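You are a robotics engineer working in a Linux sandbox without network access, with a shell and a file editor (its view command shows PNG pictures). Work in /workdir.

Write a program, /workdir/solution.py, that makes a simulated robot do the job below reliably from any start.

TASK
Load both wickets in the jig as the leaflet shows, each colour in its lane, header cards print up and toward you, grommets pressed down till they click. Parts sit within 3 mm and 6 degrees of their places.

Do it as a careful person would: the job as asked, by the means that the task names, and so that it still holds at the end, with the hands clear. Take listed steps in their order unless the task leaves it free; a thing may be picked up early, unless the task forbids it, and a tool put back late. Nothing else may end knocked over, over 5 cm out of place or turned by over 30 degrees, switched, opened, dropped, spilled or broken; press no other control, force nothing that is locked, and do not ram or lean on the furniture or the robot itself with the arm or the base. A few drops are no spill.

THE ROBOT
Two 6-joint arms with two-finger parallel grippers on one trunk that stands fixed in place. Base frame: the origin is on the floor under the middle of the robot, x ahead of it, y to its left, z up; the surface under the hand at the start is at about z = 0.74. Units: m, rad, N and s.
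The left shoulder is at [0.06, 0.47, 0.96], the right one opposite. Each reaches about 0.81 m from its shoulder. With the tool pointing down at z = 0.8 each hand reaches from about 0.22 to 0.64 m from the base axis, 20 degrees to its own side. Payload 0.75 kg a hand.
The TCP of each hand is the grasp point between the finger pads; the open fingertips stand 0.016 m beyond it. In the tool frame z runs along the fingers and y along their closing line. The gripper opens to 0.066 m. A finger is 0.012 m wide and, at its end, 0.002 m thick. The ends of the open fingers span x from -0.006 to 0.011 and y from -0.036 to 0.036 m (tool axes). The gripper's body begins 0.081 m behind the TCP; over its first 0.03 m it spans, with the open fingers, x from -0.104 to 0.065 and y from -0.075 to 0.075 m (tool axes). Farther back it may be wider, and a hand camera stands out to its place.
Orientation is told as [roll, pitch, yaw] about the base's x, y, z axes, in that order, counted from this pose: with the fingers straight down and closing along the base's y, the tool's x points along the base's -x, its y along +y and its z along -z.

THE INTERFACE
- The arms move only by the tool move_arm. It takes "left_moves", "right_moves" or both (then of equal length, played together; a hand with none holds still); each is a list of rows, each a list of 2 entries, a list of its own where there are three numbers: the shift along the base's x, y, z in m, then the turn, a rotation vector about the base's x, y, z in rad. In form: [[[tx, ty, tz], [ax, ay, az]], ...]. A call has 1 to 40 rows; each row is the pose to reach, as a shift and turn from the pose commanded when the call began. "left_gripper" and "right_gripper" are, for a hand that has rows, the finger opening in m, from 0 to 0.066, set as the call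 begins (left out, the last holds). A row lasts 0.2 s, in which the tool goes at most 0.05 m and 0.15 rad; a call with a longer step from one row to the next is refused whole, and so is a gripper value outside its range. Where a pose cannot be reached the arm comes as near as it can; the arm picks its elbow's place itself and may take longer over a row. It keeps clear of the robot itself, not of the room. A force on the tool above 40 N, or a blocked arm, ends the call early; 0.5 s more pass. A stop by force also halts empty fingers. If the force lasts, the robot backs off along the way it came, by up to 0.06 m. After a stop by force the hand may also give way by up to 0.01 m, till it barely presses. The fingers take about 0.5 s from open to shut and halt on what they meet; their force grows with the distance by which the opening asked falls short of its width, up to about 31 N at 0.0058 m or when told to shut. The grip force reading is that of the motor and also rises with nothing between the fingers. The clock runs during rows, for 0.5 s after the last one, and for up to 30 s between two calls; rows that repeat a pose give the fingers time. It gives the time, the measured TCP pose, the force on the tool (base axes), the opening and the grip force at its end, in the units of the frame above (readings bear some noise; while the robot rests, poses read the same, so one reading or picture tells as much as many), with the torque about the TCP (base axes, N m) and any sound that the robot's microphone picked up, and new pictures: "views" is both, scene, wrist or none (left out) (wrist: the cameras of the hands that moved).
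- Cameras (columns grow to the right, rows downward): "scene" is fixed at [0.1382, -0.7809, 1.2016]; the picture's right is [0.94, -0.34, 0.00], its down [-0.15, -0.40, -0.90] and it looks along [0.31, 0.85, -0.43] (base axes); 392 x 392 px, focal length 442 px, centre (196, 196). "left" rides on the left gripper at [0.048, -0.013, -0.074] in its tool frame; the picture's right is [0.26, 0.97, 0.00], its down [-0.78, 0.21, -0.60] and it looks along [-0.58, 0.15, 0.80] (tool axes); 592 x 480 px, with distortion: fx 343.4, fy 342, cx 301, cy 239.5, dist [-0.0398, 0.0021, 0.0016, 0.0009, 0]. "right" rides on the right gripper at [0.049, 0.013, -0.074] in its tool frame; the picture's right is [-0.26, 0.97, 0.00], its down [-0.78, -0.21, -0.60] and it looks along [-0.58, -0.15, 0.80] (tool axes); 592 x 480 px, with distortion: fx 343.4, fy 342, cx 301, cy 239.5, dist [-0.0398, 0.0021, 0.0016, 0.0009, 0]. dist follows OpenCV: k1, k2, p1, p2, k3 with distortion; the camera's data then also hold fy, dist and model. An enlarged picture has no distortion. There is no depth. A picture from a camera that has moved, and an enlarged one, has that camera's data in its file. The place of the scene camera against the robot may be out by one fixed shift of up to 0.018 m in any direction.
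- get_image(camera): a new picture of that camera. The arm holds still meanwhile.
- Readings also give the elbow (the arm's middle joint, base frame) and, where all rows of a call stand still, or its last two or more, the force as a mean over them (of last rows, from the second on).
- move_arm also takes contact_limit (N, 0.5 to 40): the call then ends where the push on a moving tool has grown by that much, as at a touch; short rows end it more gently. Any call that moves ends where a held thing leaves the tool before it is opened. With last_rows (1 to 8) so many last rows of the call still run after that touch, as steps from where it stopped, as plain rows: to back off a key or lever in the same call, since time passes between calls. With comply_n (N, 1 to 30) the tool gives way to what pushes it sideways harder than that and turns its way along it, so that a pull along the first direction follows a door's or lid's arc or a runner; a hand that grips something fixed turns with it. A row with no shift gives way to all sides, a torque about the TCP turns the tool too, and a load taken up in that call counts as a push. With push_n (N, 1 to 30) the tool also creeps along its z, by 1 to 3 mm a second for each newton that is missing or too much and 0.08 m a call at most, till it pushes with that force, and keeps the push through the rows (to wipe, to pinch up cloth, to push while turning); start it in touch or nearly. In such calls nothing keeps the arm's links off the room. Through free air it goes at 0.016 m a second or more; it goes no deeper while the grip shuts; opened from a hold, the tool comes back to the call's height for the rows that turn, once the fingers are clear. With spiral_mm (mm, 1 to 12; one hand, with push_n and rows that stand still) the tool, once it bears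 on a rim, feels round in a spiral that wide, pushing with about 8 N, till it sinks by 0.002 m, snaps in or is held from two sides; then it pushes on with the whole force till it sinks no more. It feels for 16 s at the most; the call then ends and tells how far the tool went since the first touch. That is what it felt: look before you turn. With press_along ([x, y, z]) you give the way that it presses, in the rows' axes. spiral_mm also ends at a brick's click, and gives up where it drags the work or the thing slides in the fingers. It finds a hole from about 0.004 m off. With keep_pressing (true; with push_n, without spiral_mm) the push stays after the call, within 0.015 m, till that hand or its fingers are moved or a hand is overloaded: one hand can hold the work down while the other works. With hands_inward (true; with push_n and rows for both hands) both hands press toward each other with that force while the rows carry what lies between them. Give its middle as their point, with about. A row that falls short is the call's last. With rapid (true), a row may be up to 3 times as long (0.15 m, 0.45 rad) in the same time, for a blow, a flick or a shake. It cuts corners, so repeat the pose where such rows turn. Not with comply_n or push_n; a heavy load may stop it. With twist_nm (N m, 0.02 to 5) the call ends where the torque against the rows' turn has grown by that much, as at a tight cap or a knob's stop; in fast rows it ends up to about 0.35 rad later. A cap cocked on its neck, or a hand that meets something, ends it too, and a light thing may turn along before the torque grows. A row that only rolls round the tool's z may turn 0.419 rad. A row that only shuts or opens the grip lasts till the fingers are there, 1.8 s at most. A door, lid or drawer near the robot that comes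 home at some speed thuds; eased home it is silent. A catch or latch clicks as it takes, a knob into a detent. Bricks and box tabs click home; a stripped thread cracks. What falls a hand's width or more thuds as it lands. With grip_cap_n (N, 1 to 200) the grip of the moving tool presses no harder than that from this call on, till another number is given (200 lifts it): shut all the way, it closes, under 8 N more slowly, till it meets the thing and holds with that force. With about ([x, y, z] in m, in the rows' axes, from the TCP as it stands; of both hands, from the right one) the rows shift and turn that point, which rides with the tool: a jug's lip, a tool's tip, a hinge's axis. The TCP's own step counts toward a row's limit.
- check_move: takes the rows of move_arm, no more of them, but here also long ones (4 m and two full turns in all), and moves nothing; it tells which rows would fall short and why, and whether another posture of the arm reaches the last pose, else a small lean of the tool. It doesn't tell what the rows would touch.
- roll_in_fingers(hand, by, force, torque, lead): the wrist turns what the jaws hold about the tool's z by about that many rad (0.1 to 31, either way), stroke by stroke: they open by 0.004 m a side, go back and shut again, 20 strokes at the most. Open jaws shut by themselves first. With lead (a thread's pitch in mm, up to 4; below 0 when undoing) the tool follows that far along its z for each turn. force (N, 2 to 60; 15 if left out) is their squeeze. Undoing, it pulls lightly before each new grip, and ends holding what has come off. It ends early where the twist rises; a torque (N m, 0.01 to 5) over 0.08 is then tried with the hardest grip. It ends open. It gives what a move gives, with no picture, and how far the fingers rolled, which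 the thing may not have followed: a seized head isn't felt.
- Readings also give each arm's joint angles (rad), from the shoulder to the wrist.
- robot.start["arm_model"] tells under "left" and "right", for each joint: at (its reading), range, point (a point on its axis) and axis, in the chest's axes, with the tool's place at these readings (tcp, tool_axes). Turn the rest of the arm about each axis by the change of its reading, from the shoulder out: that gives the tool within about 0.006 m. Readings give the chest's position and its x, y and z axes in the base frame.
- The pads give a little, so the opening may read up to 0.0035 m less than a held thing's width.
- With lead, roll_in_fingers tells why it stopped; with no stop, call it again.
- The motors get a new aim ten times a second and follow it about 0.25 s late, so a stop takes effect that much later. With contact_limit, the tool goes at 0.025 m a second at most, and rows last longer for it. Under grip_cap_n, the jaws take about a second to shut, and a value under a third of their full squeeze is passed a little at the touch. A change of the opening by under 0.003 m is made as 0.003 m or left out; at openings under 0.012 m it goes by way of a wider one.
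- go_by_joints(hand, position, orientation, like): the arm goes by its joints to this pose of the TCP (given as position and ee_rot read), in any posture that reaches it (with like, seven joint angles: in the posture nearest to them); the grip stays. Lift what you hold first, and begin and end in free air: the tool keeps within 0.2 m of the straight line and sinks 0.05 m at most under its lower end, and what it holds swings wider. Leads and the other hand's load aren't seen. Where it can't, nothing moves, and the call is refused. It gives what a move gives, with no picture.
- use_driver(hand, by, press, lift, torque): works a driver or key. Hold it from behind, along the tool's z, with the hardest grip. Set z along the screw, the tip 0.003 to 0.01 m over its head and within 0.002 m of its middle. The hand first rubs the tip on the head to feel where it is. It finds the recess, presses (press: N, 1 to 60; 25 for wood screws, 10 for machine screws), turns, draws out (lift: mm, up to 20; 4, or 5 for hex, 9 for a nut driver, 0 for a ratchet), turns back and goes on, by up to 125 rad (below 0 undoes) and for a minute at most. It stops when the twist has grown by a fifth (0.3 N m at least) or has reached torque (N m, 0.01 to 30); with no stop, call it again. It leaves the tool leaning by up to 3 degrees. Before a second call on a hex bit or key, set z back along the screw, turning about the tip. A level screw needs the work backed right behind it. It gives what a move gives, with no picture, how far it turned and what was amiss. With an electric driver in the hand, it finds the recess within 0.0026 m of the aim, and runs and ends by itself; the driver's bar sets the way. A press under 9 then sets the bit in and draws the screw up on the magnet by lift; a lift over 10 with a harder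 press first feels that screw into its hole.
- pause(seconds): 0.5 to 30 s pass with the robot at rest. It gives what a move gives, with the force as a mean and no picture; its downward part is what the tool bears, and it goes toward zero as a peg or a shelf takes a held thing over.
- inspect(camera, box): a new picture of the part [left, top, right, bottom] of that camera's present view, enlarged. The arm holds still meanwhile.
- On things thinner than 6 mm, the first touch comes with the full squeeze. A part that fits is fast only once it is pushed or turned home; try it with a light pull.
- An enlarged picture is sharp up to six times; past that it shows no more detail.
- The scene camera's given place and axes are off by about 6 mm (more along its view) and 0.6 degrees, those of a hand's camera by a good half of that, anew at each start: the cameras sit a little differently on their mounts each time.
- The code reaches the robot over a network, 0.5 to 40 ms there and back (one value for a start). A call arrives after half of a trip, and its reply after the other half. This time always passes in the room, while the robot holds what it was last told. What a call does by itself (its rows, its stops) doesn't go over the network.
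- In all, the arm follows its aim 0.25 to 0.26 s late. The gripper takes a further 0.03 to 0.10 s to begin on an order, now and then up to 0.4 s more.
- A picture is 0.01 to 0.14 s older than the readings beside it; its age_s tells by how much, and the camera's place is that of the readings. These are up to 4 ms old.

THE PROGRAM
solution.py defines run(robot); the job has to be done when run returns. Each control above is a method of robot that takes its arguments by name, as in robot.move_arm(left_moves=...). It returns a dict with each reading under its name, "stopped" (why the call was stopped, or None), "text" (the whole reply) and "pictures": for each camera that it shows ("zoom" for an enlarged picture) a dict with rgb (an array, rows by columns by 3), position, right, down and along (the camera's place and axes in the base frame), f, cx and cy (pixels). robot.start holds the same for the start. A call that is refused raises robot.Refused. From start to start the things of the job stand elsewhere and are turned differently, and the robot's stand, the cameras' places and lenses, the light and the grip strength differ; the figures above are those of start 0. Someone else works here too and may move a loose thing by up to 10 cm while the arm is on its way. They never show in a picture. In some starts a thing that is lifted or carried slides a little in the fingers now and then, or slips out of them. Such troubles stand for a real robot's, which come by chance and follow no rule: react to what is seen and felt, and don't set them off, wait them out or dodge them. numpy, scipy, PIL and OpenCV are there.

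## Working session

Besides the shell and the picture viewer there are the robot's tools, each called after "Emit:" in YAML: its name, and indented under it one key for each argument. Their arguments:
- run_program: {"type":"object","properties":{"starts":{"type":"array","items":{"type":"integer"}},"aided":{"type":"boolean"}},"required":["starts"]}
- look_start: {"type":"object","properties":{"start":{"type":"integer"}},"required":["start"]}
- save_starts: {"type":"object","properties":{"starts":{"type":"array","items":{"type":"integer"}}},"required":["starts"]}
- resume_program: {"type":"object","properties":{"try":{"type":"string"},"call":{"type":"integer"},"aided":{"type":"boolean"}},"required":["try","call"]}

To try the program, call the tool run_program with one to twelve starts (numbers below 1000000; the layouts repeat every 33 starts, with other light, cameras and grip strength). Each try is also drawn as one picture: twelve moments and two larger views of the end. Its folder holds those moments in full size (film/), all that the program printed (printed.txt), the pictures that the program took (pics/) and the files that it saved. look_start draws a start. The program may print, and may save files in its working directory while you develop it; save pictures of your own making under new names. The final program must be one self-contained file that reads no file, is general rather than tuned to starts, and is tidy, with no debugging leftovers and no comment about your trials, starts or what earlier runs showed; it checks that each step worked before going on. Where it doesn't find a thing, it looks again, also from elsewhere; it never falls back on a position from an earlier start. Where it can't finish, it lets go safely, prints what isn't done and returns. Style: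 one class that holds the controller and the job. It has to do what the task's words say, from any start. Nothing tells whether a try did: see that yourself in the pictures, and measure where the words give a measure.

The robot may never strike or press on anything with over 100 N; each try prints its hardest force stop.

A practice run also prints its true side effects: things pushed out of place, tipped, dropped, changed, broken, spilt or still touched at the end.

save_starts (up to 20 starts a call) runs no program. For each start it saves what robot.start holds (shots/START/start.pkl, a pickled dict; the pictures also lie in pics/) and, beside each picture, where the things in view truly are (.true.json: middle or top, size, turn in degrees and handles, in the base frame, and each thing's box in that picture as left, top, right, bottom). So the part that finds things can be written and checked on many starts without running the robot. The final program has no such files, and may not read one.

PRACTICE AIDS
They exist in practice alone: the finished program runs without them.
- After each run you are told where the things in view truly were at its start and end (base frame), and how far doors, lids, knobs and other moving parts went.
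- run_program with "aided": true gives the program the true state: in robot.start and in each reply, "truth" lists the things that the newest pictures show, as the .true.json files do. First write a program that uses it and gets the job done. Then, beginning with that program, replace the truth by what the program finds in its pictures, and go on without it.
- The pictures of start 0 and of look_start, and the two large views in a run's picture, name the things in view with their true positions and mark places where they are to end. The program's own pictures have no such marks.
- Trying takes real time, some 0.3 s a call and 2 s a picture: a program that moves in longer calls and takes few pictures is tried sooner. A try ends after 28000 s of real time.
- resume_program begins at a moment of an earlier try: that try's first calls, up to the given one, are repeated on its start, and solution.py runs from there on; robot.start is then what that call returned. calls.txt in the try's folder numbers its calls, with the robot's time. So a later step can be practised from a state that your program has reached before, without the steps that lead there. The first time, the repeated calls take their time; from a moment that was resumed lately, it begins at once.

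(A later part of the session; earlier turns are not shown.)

```bash
cd /workdir; ls; ls dev | head -100; wc -l dev/core.py dev/final_v4.py; diff dev/core_v4.py dev/core.py
```

```text
__pycache__
dev
pics
runs
shots
solution.py
start0
a1.py
a10.py
a11.py
a12.py
a13.py
a14.py
a2.py
a3.py
a4.py
a5.py
a6.py
a7.py
a8.py
a9.py
b1.py
b2.py
b3.py
ba.py
build.py
calls.py
ckpt.py
collect.py
core.py
core_before_tidy.py
core_v1.py
core_v2.py
core_v3.py
core_v4.py
core_v4a.py
crop.py
dry.py
dry2.py
e1.py
e10.py
e11.py
e12.py
e13.py
e14.py
e15.py
e16.py
e17.py
e2.py
e3.py
e4.py
e5.py
e6.py
e7.py
e8.py
e9.py
ed.py
ends.py
exp_head.py
final_v1.py
final_v2.py
final_v3.py
final_v4.py
fit005.pkl
fit_007_start14_left.pkl
fit_007_start14_right.pkl
fit_007_start2_left.pkl
fit_007_start2_right.pkl
fit_007_start6_left.pkl
fit_007_start6_right.pkl
fit_007_start9_left.pkl
fit_007_start9_right.pkl
gmap.py
gstat.py
gstat2.py
gstat3.py
harness.py
jigs.json
judge.py
kin.py
leaf.png
lseq.py
m_left.png
m_right.png
m_scene.png
mont.py
moved.py
replay.py
seq.py
sf.py
state_026_start0_527.txt
state_031_start1_528.txt
state_034_start2_686.txt
state_036_start23_74.txt
state_036_start25_554.txt
state_036_start32_265.txt
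state_045_start104_151.txt
state_047_start38_121.txt
state_047_start45_100.txt
state_050_start49_796.txt
state_050_start49_836.txt
state_050_start60_119.txt
state_050_start60_896.txt
state_050_start60_915.txt
state_050_start64_1015.txt
state_060_start134_216.txt
state_405_lying.txt
  2025 dev/core.py
  2005 dev/final_v4.py
  4030 total
37c37
< LEG_RADIUS, HOLE_RADIUS, BORE_RADIUS = 0.002, 0.003, 0.0021
---
> LEG_RADIUS, HOLE_RADIUS, BORE_RADIUS, BEVEL = 0.002, 0.003, 0.0021, 0.00065
61,62c61,63
< # What it costs, against an awkward hold, to put a part down on its way, and to brush against what is loaded.
< DETOUR, LAST_RESORT = 2.0, 100.0
---
> # What it costs, against an awkward hold, to put a part down on its way, to pinch a card that lies flush with
> # what is under it, and to brush against what is loaded.
> DETOUR, FLUSH, LAST_RESORT = 2.0, 8.0, 100.0
273,274c274,275
< def box_edges(box, eye):
<     """The edges of a box that the eye can see; a box without height gives its four sides."""
---
> def box_edges(box, eye, creases=True):
>     """The edges of a box that the eye can see, or its contour alone; a box without height gives its four sides."""
279c280
<         if box[1, axis] > box[0, axis] and (facing[i, u] or facing[j, v]):
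---
>         if box[1, axis] > box[0, axis] and 0 < int(facing[i, u]) + facing[j, v] <= 1 + creases:
315c316,317
<     edges = box_edges(BOXES[kind], eye)
---
>     bevelled = kind == "header"  # so its creases are faint, and it looks thinner than it is
>     edges = box_edges(BOXES[kind] + np.outer((bevelled, 0), (0, 0, BEVEL)), eye, creases=not bevelled)
366a369
>         self.misses = 0  # how often in a row the fingers have shut without bringing a part up
491,494c494,499
<             if self.reply["stopped"]:
<                 reason, arm.stopped = self.reply["stopped"], True
<                 if arm.held and "left the tool" in reason:
<                     self.lose(arm)
---
>             reason = self.reply["stopped"]
>             if arm.held and ("left the tool" in str(reason) or arm.opening < arm.width / 2):
>                 reason = f"the {arm.held.kind} has slipped out"
>                 self.lose(arm)
>             if reason:
>                 arm.stopped = True
1305,1306c1310,1311
<     def room_for_hand(self, poses, widths, solids, floor=0.0):
<         """The clearance of the hand at each pose, its fingers opened to pass these widths."""
---
>     def room_for_hand(self, poses, widths, solids, floor=0.0, shut=False):
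>         """The clearance of the hand at each pose, its fingers opened to pass these widths, or shut on them."""
1309,1310c1314,1315
<             alike = widths == width
<             gaps[alike] = self.clearance(poses[alike], self.hand_spheres(self.gape(width)), solids, floor)
---
>             alike, opening = widths == width, width if shut else self.gape(width)
>             gaps[alike] = self.clearance(poses[alike], self.hand_spheres(opening), solids, floor)
1344,1346c1349,1350
<     def overreach(self, thing, holds, widths):
<         """How far each hold must be raised lest the fingers shut on a thing under a card as well; mostly zero."""
<         poses, solids = thing.pose @ holds, self.solids(without=[thing])
---
>     def overreach(self, kind, poses, widths, solids):
>         """How far each tool pose must be raised lest the fingers shut on a thing under a card as well; mostly zero."""
1348c1352
<         return np.where((narrow > np.maximum(wide + 0.002, 0)) & (widths > 0) & (thing.kind in CARDS), narrow, 0)
---
>         return np.where((narrow > np.maximum(wide + 0.002, 0)) & (widths > 0) & (kind in CARDS), narrow, 0)
1351c1355,1358
<         """The cost of each hold on a part where it lies; a stray one may be hidden from the camera or on a stack."""
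---
>         """The cost of each hold on a part where it lies.
> 
>         A stray one may be hidden from the camera, lie on a stack, or be so near a leg that a finger would shut on that.
>         """
1354,1356c1361,1365
<             eyes = apply(raised(thing.pose @ holds.poses, 0.03), EYE)
<             costs += 3 * hidden(middle_of(thing.kind, thing.pose), eyes, solids)
<             costs += 8 * (self.overreach(thing, holds.poses, holds.widths) > 0)
---
>             tools = thing.pose @ holds.poses
>             legs = solids_of(wicket for wicket in self.of_kind("wicket") if wicket is not thing)
>             costs += 3 * hidden(middle_of(thing.kind, thing.pose), apply(raised(tools, 0.03), EYE), solids)
>             costs += FLUSH * (self.overreach(thing.kind, tools, holds.widths, solids) > 0)
>             costs[self.room_for_hand(tools, holds.widths, legs, floor=-1, shut=True) < 0.001] = np.inf
1514c1523,1524
<         pose = raised(thing.pose @ hold, max(standoff, self.overreach(thing, hold, route.width)[0]))
---
>         overreach = self.overreach(thing.kind, thing.pose @ hold, route.width, self.solids(without=[thing]))[0]
>         pose = raised(thing.pose @ hold, max(standoff, overreach))
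1522a1533
>         self.misses += 1
1546,1547c1557,1561
<         costs = [holds.costs + self.strain(arm, kind, frame(0.7 * shifts) @ pose, holds, fixed) for arm in self.arms]
<         costs = np.min(costs, (0, 2)) + 10 * length(shifts) + 2 * (all_gaps.min(0) < gaps.min(0) - 0.001)
---
>         ends = frame(0.7 * shifts) @ pose
>         costs = holds.costs + np.minimum(*(self.strain(arm, kind, ends, holds, fixed) for arm in self.arms))
>         if kind in CARDS:
>             costs += FLUSH * (self.overreach(kind, ends[:, None] @ holds.poses, holds.widths, fixed) > 0)
>         costs = costs.min(1) + 10 * length(shifts) + 2 * (all_gaps.min(0) < gaps.min(0) - 0.001)
1583c1597
<         arm, thing = route.arm, route.thing
---
>         arm, thing, self.misses = route.arm, route.thing, 0
1604a1619
>         self.misses = 0
1683a1699
>         view = self.look(arm)
1685c1701
<             self.check_grip(arm, self.look(arm))
---
>             self.check_grip(arm, view)
1874,1875d1889
<             if arm.held and arm.opening < arm.width / 2:
<                 self.lose(arm)
1882a1897
>         self.misses = 0
1893a1909,1912
>     def is_stubborn(self, thing):
>         """Whether a stray part keeps escaping the fingers, so that it had better be moved first."""
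>         return thing.astray and thing.kind != "wicket" and self.misses >= 2
> 
1898,1901c1917,1921
<         for shift in self.ways_out(thing, self.solids(without=[thing, *light])) if route.cost > LAST_RESORT else ():
<             stroke = self.stroke(thing, shift)
<             if stroke.cost < np.inf:
<                 return self.shove(stroke, light)
---
>         if route.cost > LAST_RESORT or self.is_stubborn(thing):
>             for shift in self.ways_out(thing, self.solids(without=[thing, *light])):
>                 stroke = self.stroke(thing, shift)
>                 if stroke.cost < np.inf:
>                     return self.shove(stroke, light)
1947c1967
<         elif route.cost == np.inf:
---
>         elif route.cost == np.inf or self.is_stubborn(route.thing):
```

```bash
cd /workdir; sed -n 1,520p dev/core.py
```

```text
"""Loads two wire wickets in the jig: wickets, backing cards, bag wads, header cards, grommets.

Each arm first calibrates itself against the jig with its hand camera. From then on all poses are
in the jig's frame: the origin lies on the table under the middle between the two slots, x points
away from the robot and z up. Things are found by colour, measured by fitting their edges, and
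measured again in the fingers before they are set in.
"""
from contextlib import suppress
from itertools import product
from types import SimpleNamespace as Record

import cv2
import numpy as np
from scipy.optimize import least_squares
from scipy.spatial.transform import Rotation

SIDES = ("left", "right")

# ---- The robot (m, rad) ----
UPPER_ARM, FOREARM, HAND, JOINT_AXES = (0.05955, 0.0, 0.3), 0.3, 0.1998, (2, 1, 1, 2, 1, 2)
# How far a joint's command must lead its reading against its load and its friction, at lift angles 0 and 1.
SAG = np.array([[0, -13.5, -5.5, 0, -1.5, 0], [0, -27.5, -5.5, 0, -1.5, 0]]) * 1e-3
PLAY = np.array([[1.3, 10, 2, 1.2, 0.3, 1.2], [1.3, 16, 2, 1.2, 0.3, 1.2]]) * 1e-3
STIFFNESS = np.array([43, 265, 227, 10, 37, 10])  # N m per rad
DOWN = np.diag([-1.0, 1.0, -1.0, 1.0])  # the tool pointing down and facing along x
TIP = np.array([0.0036, 0.0, 0.0151])  # midway between the fingertips, in the tool frame
EYE = np.array([0.048, 0.0, -0.074])  # about where a hand's camera is
OPEN, TRUNK_FRONT, MOST_BEND, MOST_LEAN = 0.066, 0.15, 2.35, 0.92
# A finger's cross-sections from the tip up: z, x range, and y range beyond half the opening.
FINGER = np.array([[0.0151, -0.0013, 0.0085, 0.0, 0.0019],
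                   [-0.0399, -0.0207, 0.0196, 0.0051, 0.0254],
                   [-0.0520, -0.0270, 0.0290, 0.0065, 0.0280],
                   [-0.0810, -0.0270, 0.0270, 0.0080, 0.0280]])

# ---- The things of the job (m); a flat part's origin lies under the middle between its holes ----
TABLE_Z, JIG_TOP, REST_TOP, SLOT_FLOOR, LANE_Y, LEG_Y = 0.74, 0.026, 0.014, 0.005, 0.052, 0.016
LEG_RADIUS, HOLE_RADIUS, BORE_RADIUS, BEVEL = 0.002, 0.003, 0.0021, 0.00065
CHAMFER, SQUASH = 0.001, 0.0046  # of a grommet: its rims, and the share by which a newton of grip flattens it
LEAFLET_SLOPE = np.radians(63)
RIBS = ((-0.116, -0.102), (0.004, 0.018), (0.088, 0.124))  # along a card rest
BOXES = {
    "pedestal": ((-0.200, -0.800, 0), (0.190, 0.800, 0.105)),  # the robot's own, which the hands must keep off
    "jig": ((-0.195, -0.100, 0), (0.045, 0.100, JIG_TOP)),
    "leaflet": ((0, -0.210, 0), (0.200, 0.210, 0.265)),
    "holder": ((-0.022, -0.032, 0), (0.022, 0.032, 0.026)),
    "rest": ((-0.130, -0.018, 0), (0.130, 0.018, 0.003)),
    "wicket": ((-0.002, -0.018, 0), (0.002, 0.018, 0.082)),
    "backing": ((-0.170, -0.028, 0), (0.016, 0.028, 0.004)),
    "blue": ((-0.170, -0.028, 0), (0.016, 0.028, 0.014)),
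    "pink": ((-0.170, -0.028, 0), (0.016, 0.028, 0.014)),
    "header": ((-0.026, -0.028, 0), (0.016, 0.028, 0.004)),
    "grommet": ((-0.007, -0.007, 0), (0.007, 0.007, 0.012)),
}
BOXES = {kind: np.array(box, float) for kind, box in BOXES.items()}
LEG_TOP = SLOT_FLOOR + BOXES["wicket"][1, 2]
PROP = BOXES["wicket"] + np.outer((-1, 1), (0.004, 0.004, 0))  # legs too thick to pass between a part's spheres
SQUEEZE = {"backing": 12, "header": 12, "grommet": 9}  # N; cards and rubber are held gently
# How far a held part may have moved along and about the tool's axes, or a twisted wicket along and about its own.
STEADY, SLID = (0.002, 0.0007, 0.002, 0.015, 0.04, 0.015), (0.004, 0.001, 0.005, 0.03, 0.15, 0.1)
COCKED, TWISTED = (0.0015, 0.0007, 0.0015, 0.03, 0.2, 0.03), (0.0005, 0.0005, 0.0002, 0.012, 0.025, 0.12)
# What it costs, against an awkward hold, to put a part down on its way, to pinch a card that lies flush with
# what is under it, and to brush against what is loaded.
DETOUR, FLUSH, LAST_RESORT = 2.0, 8.0, 100.0
COUNTS = {"blue": 2, "pink": 2, "backing": 2, "header": 2, "holder": 2, "grommet": 4, "wicket": 2}
TABLE = np.array([[-0.42, -0.72], [0.32, 0.66]])  # where things are looked for
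BEHIND_JIG = np.array([[0.06, -0.25], [0.32, 0.25]])  # where the leaflet's foot is looked for
WADS, CARDS = ("blue", "pink"), ("backing", "header")
FLAT = WADS + CARDS
LABEL = np.array([[0.024, -0.026, JIG_TOP], [0.041, 0.026, JIG_TOP]])  # about a lane's middle
SLOT = np.array([[-0.00275, -0.0184, JIG_TOP], [0.00275, 0.0184, JIG_TOP]])
# Colours against the table's: log red/green, log blue/green, least log brightness.
GREY = (0.06, 0.04)
COLOURS = {"jig": (0.25, -0.30, -0.9), "holder": (0.30, -0.28, -0.9), "rest": (0.28, -0.23, -0.9),
           "backing": (0.33, -0.38, -0.9), "blue": (-0.31, 0.28, -0.7), "pink": (0.35, 0.15, -0.6),
           "header": (*GREY, 0.2), "leaflet": (*GREY, 0.05), "grommet": (0.92, -0.03, -1.9)}

# ---- Where the cameras look; y and yaw count toward the arm's own side ----
# For the calibration: x and y on the jig, the distance, and the hand's yaw and lean in degrees.
JIG_VIEWS = ((-0.06, 0, 0.30, -30, -10), (-0.04, 0, 0.26, -70, 0), (-0.03, 0.03, 0.24, -20, 20),
             (-0.02, 0.02, 0.22, 25, 0), (-0.06, 0.03, 0.27, 70, -15), (-0.05, 0, 0.26, 140, -35),
             (-0.01, -0.02, 0.22, -50, 25), (0, 0.04, 0.21, 0, -5), (-0.05, 0, 0.32, 10, 10),
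             (-0.05, 0, 0.30, -50, -20), (-0.05, 0.05, 0.28, 45, -20))
# For the survey: x and y in the robot's base frame.
TABLE_VIEWS = ((0.33, 0.04), (0.56, 0.04), (0.57, 0.24), (0.33, 0.26), (0.33, 0.47), (0.54, 0.44))


def frame(shift=(0, 0, 0), turn=(0, 0, 0)):
    """Pose matrices from shifts and rotation vectors."""
    shift, turn = np.broadcast_arrays(np.asarray(shift, float), np.asarray(turn, float))
    pose = np.zeros(shift.shape[:-1] + (4, 4))
    rotation = Rotation.from_rotvec(np.array(turn).reshape(-1, 3)).as_matrix()
    pose[..., :3, :3] = rotation.reshape(shift.shape + (3,))
    pose[..., :3, 3] = shift
    pose[..., 3, 3] = 1
    return pose


def spin(axis, angle):
    """Pose matrices that turn about one coordinate axis."""
    pose = np.tile(np.eye(4), np.shape(angle) + (1, 1))
    i, j = (axis + 1) % 3, (axis + 2) % 3
    pose[..., i, i] = pose[..., j, j] = np.cos(angle)
    pose[..., j, i] = np.sin(angle)
    pose[..., i, j] = -pose[..., j, i]
    return pose


def twist(pose):
    """Shifts and rotation vectors of pose matrices, six numbers each."""
    turn = Rotation.from_matrix(pose[..., :3, :3].reshape(-1, 3, 3)).as_rotvec()
    return np.concatenate([pose[..., :3, 3], turn.reshape(pose.shape[:-2] + (3,))], -1)


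def inverse(pose):
    result = np.array(pose)
    result[..., :3, :3] = np.swapaxes(pose[..., :3, :3], -1, -2)
    result[..., :3, 3] = -np.einsum("...ij,...j->...i", result[..., :3, :3], pose[..., :3, 3])
    return result


def apply(pose, points):
    """Carries one point, or a list of points, by one pose or by many."""
    points = np.asarray(points, pose.dtype)
    if points.ndim == 1:
        return pose[..., :3, :3] @ points + pose[..., :3, 3]
    return points @ np.swapaxes(pose[..., :3, :3], -1, -2) + pose[..., None, :3, 3]


def raised(pose, height):
    return frame((0, 0, height)) @ pose


def length(vectors):
    return np.linalg.norm(vectors, axis=-1)


def heading(pose):
    return np.arctan2(pose[..., 1, 0], pose[..., 0, 0])


def wrap(angle):
    return (angle + np.pi) % (2 * np.pi) - np.pi


def grid(*axes):
    """All combinations of the given values, one per row."""
    return np.stack(np.meshgrid(*axes, indexing="ij"), -1).reshape(-1, len(axes))


def corners(box):
    return grid(*np.transpose(box))


def middle_of(kind, pose):
    return apply(pose, BOXES[kind].mean(0))


def grounded(kind, pose):
    """A part's pose shifted till its middle is over the origin and it touches the ground."""
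    points = apply(pose, corners(BOXES[kind]))
    return frame(-np.append(points.mean(0)[:2], points[:, 2].min())) @ pose


def seats(kind):
    """The ways in which a part can rest on a level top, the steadiest first."""
    tilts = {"wicket": (np.pi / 2, 0), "grommet": (0, np.pi / 2)}.get(kind, [0])
    return [grounded(kind, spin(1, tilt)) for tilt in tilts]


def levelled(kind, pose):
    """A flat part's pose once its high side has come down."""
    points = apply(pose, corners(BOXES[kind]))
    return frame(np.append(points.mean(0)[:2], points[:, 2].min()), (0, 0, heading(pose))) @ seats(kind)[0]


def wedged(pose):
    """The poses in which a wicket can stick on one corner between the ends of its slot, from its upright pose."""
    tilts = np.radians(np.r_[-75:-14:3, 15:76:3])
    corner = np.outer(np.sign(tilts), (0, -SLOT[1, 1], 0))
    sunk = (spin(0, 2 * tilts) @ frame(corner))[:, :3, 3]  # a square corner keeps to the half circle under the rims
    return raised(pose, JIG_TOP - SLOT_FLOOR) @ frame(sunk) @ spin(0, tilts) @ frame(-corner)


def hanging(kind, pose):
    """The poses in which a part can stick on the legs on its way down, tail low, from its pose at home."""
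    rises, tilts = grid(np.arange(0, LEG_TOP - pose[2, 3], 0.002), np.radians(np.arange(30))).T
    poses = frame(np.outer(rises, (0, 0, 1))) @ pose @ spin(1, -tilts)
    return poses[rises + BOXES[kind][0, 0] * np.sin(tilts) > -0.002]


def planes(points):
    """The six outward planes of a block whose eight corners are ordered as by corners()."""
    block, result = points.reshape(2, 2, 2, 3), []
    for axis, end in product(range(3), range(2)):
        face = block.take(end, axis).reshape(4, 3)
        normal = np.cross(face[3] - face[0], face[2] - face[1])
        normal *= np.sign(normal @ (face.mean(0) - points.mean(0))) / length(normal)
        result.append(np.append(normal, -(face @ normal).max()))
    return np.array(result)


def blocks(kind):
    """The corners of the convex blocks that make up a thing."""
    points = corners(BOXES[kind])
    if kind == "leaflet":
        points[:4, 0] = points[:4, 2] / np.tan(LEAFLET_SLOPE)
    if kind == "rest":
        return [points] + [grid(rib, BOXES[kind][:, 1], (0, REST_TOP)) for rib in RIBS]
    if kind == "wicket":
        return [points * (1, LEG_RADIUS / points[-1, 1], 1) + (0, y, 0) for y in (LEG_Y, -LEG_Y)]
    return [points]


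def solids_of(things):
    """The planes of all blocks of these things."""
    solids = [planes(apply(thing.pose, block)) for thing in things for block in blocks(thing.kind)]
    return np.array(solids).reshape(-1, 6, 4)


def finger_blocks(opening):
    """The corners of the blocks that make up both fingers, in the tool frame."""
    return np.array([[(cut[1 + i], side * (opening / 2 + cut[3 + j]), cut[0])
                      for i, j, cut in product(range(2), range(2), FINGER[n:n + 2])]
                     for n, side in product(range(len(FINGER) - 1), (1, -1))])


def hidden(eye, points, solids):
    """Which points lie behind any of the solids, as seen from the eye."""
    if not len(solids):
        return np.zeros(len(points), bool)
    height = solids[..., :3] @ eye + solids[..., 3]
    rate = np.einsum("spk,nk->nsp", solids[..., :3], points - eye)
    crossing = -height / np.where(abs(rate) < 1e-12, 1e-12, rate)
    enter = np.where(rate < 0, crossing, 0).max(-1)
    leave = np.where(rate >= 0, crossing, 0.99).min(-1)
    return (enter < leave).any(-1)


def ground(spots, solids):
    """The height of the table, or of the highest solid, at each spot."""
    heights = np.zeros(spots.shape[:-1])
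    for solid in solids:
        up = solid[:, 2] > -1e-9
        slopes = np.where(up, np.maximum(solid[:, 2], 1e-9), solid[:, 2])
        levels = -(spots[..., :2] @ solid[:, :2].T + solid[:, 3]) / slopes
        top, bottom = levels[..., up].min(-1), levels[..., ~up].max(-1)
        heights = np.where(top > bottom, np.maximum(heights, top), heights)
    return heights


def relief_of(solids, area):
    """A map of the heights in and round an area (low and high x, y)."""
    xs, ys = (np.arange(low - 0.1, high + 0.1, 0.002) for low, high in np.transpose(area))
    heights = np.float32(ground(grid(xs, ys), solids)).reshape(len(xs), -1)
    return Record(heights=heights, corner=np.float32([xs[0], ys[0]]), cell=0.002)


def ring(centre, radius, count=16):
    """A level circle as a list of short segments."""
    angle = np.linspace(0, 2 * np.pi, count + 1)
    radius *= 1 + (np.pi / count) ** 2 / 2  # the segments' middles lie on the circle
    points = np.add(centre, radius * np.stack([np.cos(angle), np.sin(angle), 0 * angle], -1))
    return list(zip(points, points[1:]))


def rod_sides(start, end, radius, eye):
    """The two outlines of a cylinder as seen from the eye."""
    start, end = np.array(start, float), np.array(end, float)
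    across = np.cross(end - start, eye - start)
    across *= radius / (length(across) + 1e-12)
    return [(start + across, end + across), (start - across, end - across)]


def box_edges(box, eye, creases=True):
    """The edges of a box that the eye can see, or its contour alone; a box without height gives its four sides."""
    facing = np.array([eye < box[0], eye > box[1]])
    edges = []
    for axis, i, j in product(range(3), range(2), range(2)):
        u, v = (axis + 1) % 3, (axis + 2) % 3
        if box[1, axis] > box[0, axis] and 0 < int(facing[i, u]) + facing[j, v] <= 1 + creases:
            edge = box.copy()
            edge[:, u], edge[:, v] = box[i, u], box[j, v]
            edges.append(edge)
    return list(np.unique(edges, axis=0)) if edges else []


def outline(kind, eye):
    """The segments that a thing shows to the eye, in the thing's frame."""
    if kind == "fingers":
        return [block[[a, b]] for block in finger_blocks(OPEN)[:2] for a, b in ((0, 1), (0, 4), (6, 7))]
    if kind == "leaflet":
        return [blocks(kind)[0][[a, b]] for a, b in ((0, 1), (0, 2), (2, 3))]
    top = BOXES[kind][1, 2]
    if kind == "wicket":
        legs = [((0, y, 0.004), (0, y, top - LEG_RADIUS)) for y in (LEG_Y, -LEG_Y)]
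        bar = rod_sides((0, -0.013, LEG_RADIUS), (0, 0.013, LEG_RADIUS), LEG_RADIUS, eye)
        edges = 3 * bar  # it counts thrice, since it alone shows a twist
        for foot, head in legs:
            sides = rod_sides(foot, head, LEG_RADIUS, eye)
            across = sides[0][1] - head
            up = np.cross(eye - head, across) / length(eye - head)
            up *= np.sign(up[2])
            arc = [head + np.cos(a) * across + np.sin(a) * up for a in np.linspace(0, np.pi, 7)]
            bend = [(0, foot[1], LEG_RADIUS) + np.cos(a) * across * np.sign(across[1] * foot[1]) - np.sin(a) * up
                    for a in np.linspace(0, np.pi / 2, 5)]
            edges += sides + list(zip(arc, arc[1:])) + list(zip(bend, bend[1:]))
        return edges
    if kind == "grommet":
        radius = BOXES[kind][1, 0]
        face, rim, far_rim = abs(top * (eye[2] < top / 2) - np.array([top, top - CHAMFER, CHAMFER]))
        edges = rod_sides((0, 0, rim), (0, 0, far_rim), radius, eye) + ring((0, 0, rim), radius, 24)
        edges += [edge for edge in ring((0, 0, far_rim), radius, 24) if (edge[0] + edge[1])[:2] @ eye[:2] > 0]
        if not 0 < eye[2] < top:
            edges += ring((0, 0, face), radius - CHAMFER, 12) + ring((0, 0, face), BORE_RADIUS, 12)
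        return edges
    bevelled = kind == "header"  # so its creases are faint, and it looks thinner than it is
    edges = box_edges(BOXES[kind] + np.outer((bevelled, 0), (0, 0, BEVEL)), eye, creases=not bevelled)
    if kind in FLAT:
        edges += ring((0, LEG_Y, top), HOLE_RADIUS) + ring((0, -LEG_Y, top), HOLE_RADIUS)
    if kind == "jig":
        for y in (LANE_Y, -LANE_Y):
            edges += box_edges(LABEL + (0, y, 0), eye)
            far = -np.sign(eye[0]) * SLOT[1, 0]  # a slot's far side shows two edges, so it is left out
            edges += [edge for edge in box_edges(SLOT + (0, y, 0), eye) if not (edge[:, 0] == far).all()]
    return edges


def project(view, points):
    """Pixels of points that are given in the camera's frame."""
    return points[..., :2] / np.maximum(points[..., 2:], 1e-3) * view.focal + view.centre


def silhouette(view, camera, solids):
    """Which pixels of a view show any of the solids; camera is the camera's pose in their frame."""
    rows, columns = view.image.shape[:2]
    pixels = grid(np.arange(1.5, rows, 4), np.arange(1.5, columns, 4))[:, ::-1]
    rays = np.column_stack([(pixels - view.centre) / view.focal, np.ones(len(pixels))])
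    covered = hidden(camera[:3, 3], apply(camera, rays), solids)
    return cv2.resize(covered.reshape(rows // 4, -1).astype(np.float32), (columns, rows)) > 0.5


def sample(image, pixels):
    """Interpolated values of an image; zero outside it."""
    flat = np.ascontiguousarray(pixels, np.float32).reshape(-1, pixels.shape[-2], 2)
    return cv2.remap(image, flat, None, cv2.INTER_LINEAR).reshape(pixels.shape[:-1] + image.shape[2:])


def values_at(view, image, points):
    """The values of an image that is laid out like a view, where the view shows these points."""
    return sample(image, project(view, apply(inverse(view.camera), points))[None])[0]


class Trouble(Exception):
    """A step didn't work."""


class WicketLoader:
    """The controller and the job."""

    def __init__(self, robot):
        self.robot = robot
        # A fit or a plan that has nothing to go on ends in one of the last three.
        self.failures = (Trouble, robot.Refused, ValueError, IndexError, cv2.error)
        self.random = np.random.default_rng(0)
        self.arms = [self.describe_arm(side, robot.start) for side in SIDES]
        self.things, self.lanes, self.places = [], [], []
        self.active, self.last_seen, self.snaps = self.arms[0], np.zeros(3), 0
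        self.patience = 70  # how many more patches of the table may be searched
        self.misses = 0  # how often in a row the fingers have shut without bringing a part up
        self.read(robot.start)

    # ---------------------------------------------------------------- kinematics

    @staticmethod
    def describe_arm(side, start):
        """What is known of an arm before its calibration."""
        model, picture = start["arm_model"][side], start["pictures"][side]
        joints = [0, 1, 3, 4, 5, 6]
        mirror = -1 if side == "left" else 1
        tool = frame(start[side + "_position"], Rotation.from_euler("xyz", start[side + "_ee_rot"]).as_rotvec())
        axes = Rotation.from_matrix(np.transpose([picture[key] for key in ("right", "down", "along")]))
        mount = inverse(tool @ DOWN) @ frame(picture["position"], axes.as_rotvec())
        centre = np.array([picture["cx"], picture["cy"]]) - 0.5
        lens = np.array([[picture["f"], 0, centre[0]], [0, picture["fy"], centre[1]], [0, 0, 1]])
        ideal = np.array([[picture["f"], 0, centre[0]], [0, picture["f"], centre[1]], [0, 0, 1]])
        rectify = cv2.initUndistortRectifyMap(lens, np.array(picture["dist"], float), None, ideal,
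                                              picture["rgb"].shape[1::-1], cv2.CV_32FC1)
        return Record(side=side, outward=-mirror, joints=joints, signs=np.array([mirror, 1, 1, mirror, 1, mirror]),
                      limits=np.array(model["range"])[joints],
                      shoulder=np.add(model["point"][1], start["chest position"]),
                      base=frame((0, 0, -TABLE_Z)), offsets=np.zeros(6), mount=mount, given_mount=mount,
                      focal=picture["f"], centre=centre, rectify=rectify, table_colour=None,
                      command=None, ways=np.zeros(6), stopped=False, held=None, grip=None, width=0.0,
                      sightings=[], shunned=[])

    @staticmethod
    def links(arm, q):
        """The frames of the six joints and of the tool in the base frame."""
        steps = [arm.shoulder, (0, 0, 0), UPPER_ARM, (0, 0, FOREARM), (0, 0, 0), (0, 0, 0)]
        pose, result = np.eye(4), []
        for joint, (step, axis) in enumerate(zip(steps, JOINT_AXES)):
            turn = spin(axis, q[..., joint])
            turn[..., :3, 3] = step
            pose = pose @ turn
            result.append(pose)
        return result + [pose @ frame((0, 0, HAND))]

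    def jacobian(self, arm, q, point=(0, 0, 0)):
        """How a point of the tool shifts and the tool turns with each joint, in the base frame."""
        *links, tool = self.links(arm, q)
        axes = np.array([link[:3, axis] for link, axis in zip(links, JOINT_AXES)])
        levers = apply(tool, point) - np.array([link[:3, 3] for link in links])
        return np.vstack([np.cross(axes, levers).T, axes.T])

    def tool(self, arm, q=None):
        """The tool's true pose at these joint readings, or at the present ones."""
        return arm.base @ self.links(arm, (arm.q if q is None else q) + arm.offsets)[-1]

    @staticmethod
    def joints_for(arm, poses):
        """Joint readings that give these true tool poses, and the room (rad) left to the arm's limits."""
        poses = inverse(arm.base) @ poses
        x, y, z = np.moveaxis(poses[..., :3, 3] - HAND * poses[..., :3, 2] - arm.shoulder, -1, 0)
        upper, crank = length(UPPER_ARM), np.arctan2(UPPER_ARM[0], UPPER_ARM[2])
        cosine = (x * x + y * y + z * z - upper ** 2 - FOREARM ** 2) / (2 * upper * FOREARM)
        bend = np.arccos(np.clip(cosine, -1, np.cos(0.2)))
        swing = np.arctan2(y, x)
        lift = np.arctan2(np.hypot(x, y), z) - np.arctan2(FOREARM * np.sin(bend), upper + FOREARM * np.cos(bend))
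        wrist = spin(1, -lift - bend) @ spin(2, -swing) @ poses
        q = np.stack([swing, lift - crank, bend + crank, np.arctan2(wrist[..., 1, 2], wrist[..., 0, 2]),
                      np.arccos(np.clip(wrist[..., 2, 2], -1, 1)), np.arctan2(wrist[..., 2, 1], -wrist[..., 2, 0])], -1)
        q = q - arm.offsets
        room = np.minimum(q - arm.limits[:, 0], arm.limits[:, 1] - q).min(-1)
        room = np.minimum.reduce([room, np.cos(0.2) - cosine + 0.02, q[..., 4] - 0.25, 1.9 - abs(q[..., 3]),
                                  MOST_BEND - q[..., 2], 3 * (x + arm.shoulder[0] - TRUNK_FRONT)])
        return np.clip(q, arm.limits[:, 0] + 0.02, arm.limits[:, 1] - 0.02), room - 0.02

    def read(self, reply):
        """Takes over the readings of a reply; the joint and tool readings are weighed together."""
        self.reply = reply
        self.snaps += any(sound in str(reply.get("heard")) for sound in ("snap", "click"))
        weights = np.repeat([1 / 0.00013, 1 / 0.0006], 3)
        for arm in self.arms:
            q = np.array(reply[arm.side + "_joint angles"])[arm.joints] * arm.signs
            tool, jacobian = self.links(arm, q)[-1], self.jacobian(arm, q) * weights[:, None]
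            turn = Rotation.from_euler("xyz", reply[arm.side + "_ee_rot"]).as_matrix() @ (DOWN @ inverse(tool))[:3, :3]
            error = np.append(reply[arm.side + "_position"] - tool[:3, 3], Rotation.from_matrix(turn).as_rotvec())
            information = jacobian.T @ jacobian + np.eye(6) / 0.0006 ** 2
            arm.q = q + np.linalg.solve(information, jacobian.T @ (error * weights))
            arm.opening = reply[arm.side + "_gripper_width"]
            if arm.held:
                arm.held.pose = self.tool(arm) @ arm.grip
        return reply

    # ---------------------------------------------------------------- motion

    @staticmethod
    def lead(q, ways):
        """How far the command must be ahead of joints that move these ways."""
        sag, play = (table[0] + np.clip(q[1], -0.3, 1.2) * (table[1] - table[0]) for table in (SAG, PLAY))
        return sag + ways * play

    def anchor(self, arm):
        """Makes the commanded pose known by commanding the present one outright."""
        command = arm.q + self.lead(arm.q, 0)
        pose = self.links(arm, command)[-1]
        arm.command, arm.ways = arm.q, np.zeros(6)
        with suppress(self.robot.Refused):
            self.read(self.robot.go_by_joints(
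                hand=arm.side, position=pose[:3, 3].tolist(),
                orientation=Rotation.from_matrix((pose @ DOWN)[:3, :3]).as_euler("xyz").tolist(),
                like=list(self.reply[arm.side + "_joint angles"])))
            arm.command = command

    def follow(self, arm, waypoints, stride=0.04, opening=None, **options):
        """Commands the joint waypoints in turn, at most stride m a row."""
        rows, last = [], arm.command
        for waypoint in waypoints:
            poses = self.links(arm, np.linspace(last, waypoint, 9))[-1]
            steps = twist(inverse(poses[:-1]) @ poses[1:])
            count = 8 * max(length(steps[:, :3]).max() / stride, length(steps[:, 3:]).max() / (3.2 * stride))
            rows += list(np.linspace(last, waypoint, max(1, int(np.ceil(count))) + 1)[1:])
            last = waypoint
        if opening is not None:
            options[arm.side + "_gripper"] = float(opening)
        while rows:
            start = self.links(arm, arm.command)[-1]
            poses = self.links(arm, np.array(rows[:40]))[-1]
            turns = twist(poses @ inverse(start))[:, 3:]
            count = int(np.argmax(np.append(length(turns) > 2.6, True)))
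            moves = np.stack([poses[:, :3, 3] - start[:3, 3], turns], 1)[:count].tolist()
            self.read(self.robot.move_arm(**{arm.side + "_moves": moves}, **options))
            arm.command, rows = rows[count - 1], rows[count:]
            reason = self.reply["stopped"]
            if arm.held and ("left the tool" in str(reason) or arm.opening < arm.width / 2):
                reason = f"the {arm.held.kind} has slipped out"
                self.lose(arm)
            if reason:
                arm.stopped = True
                self.anchor(arm)
                raise Trouble(f"the {arm.side} arm was stopped: {reason}")

    def commands(self, arm, path, extra=0.0):
        """The commands that take the joints from where they are through these readings."""
        commands = []
        for last, q in zip([arm.q, *path], path):
            arm.ways = np.where(abs(q - last) > 0.0003, np.sign(q - last), arm.ways)
            commands += [stop + self.lead(stop, arm.ways) + extra for stop in ((q,) if commands else (last, q))]
        return commands

    def glide(self, arm, pose, stride=0.008, opening=None):
        """Moves the tool straight to a pose. What the command leads by beyond the rule is kept up."""
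        start = self.tool(arm)
        step = twist(inverse(start) @ pose)
        count = int(max(length(step[:3]), length(step[3:]) / 5) / stride) + 1
        shares = np.arange(1, count + 1)[:, None] / count
        path = self.joints_for(arm, start @ frame(shares * step[:3], shares * step[3:]))[0]
        commands = self.commands(arm, path, np.clip(arm.command - arm.q - self.lead(arm.q, arm.ways), -0.012, 0.012))
        self.follow(arm, commands + commands[-1:] * 2, opening=opening)
```

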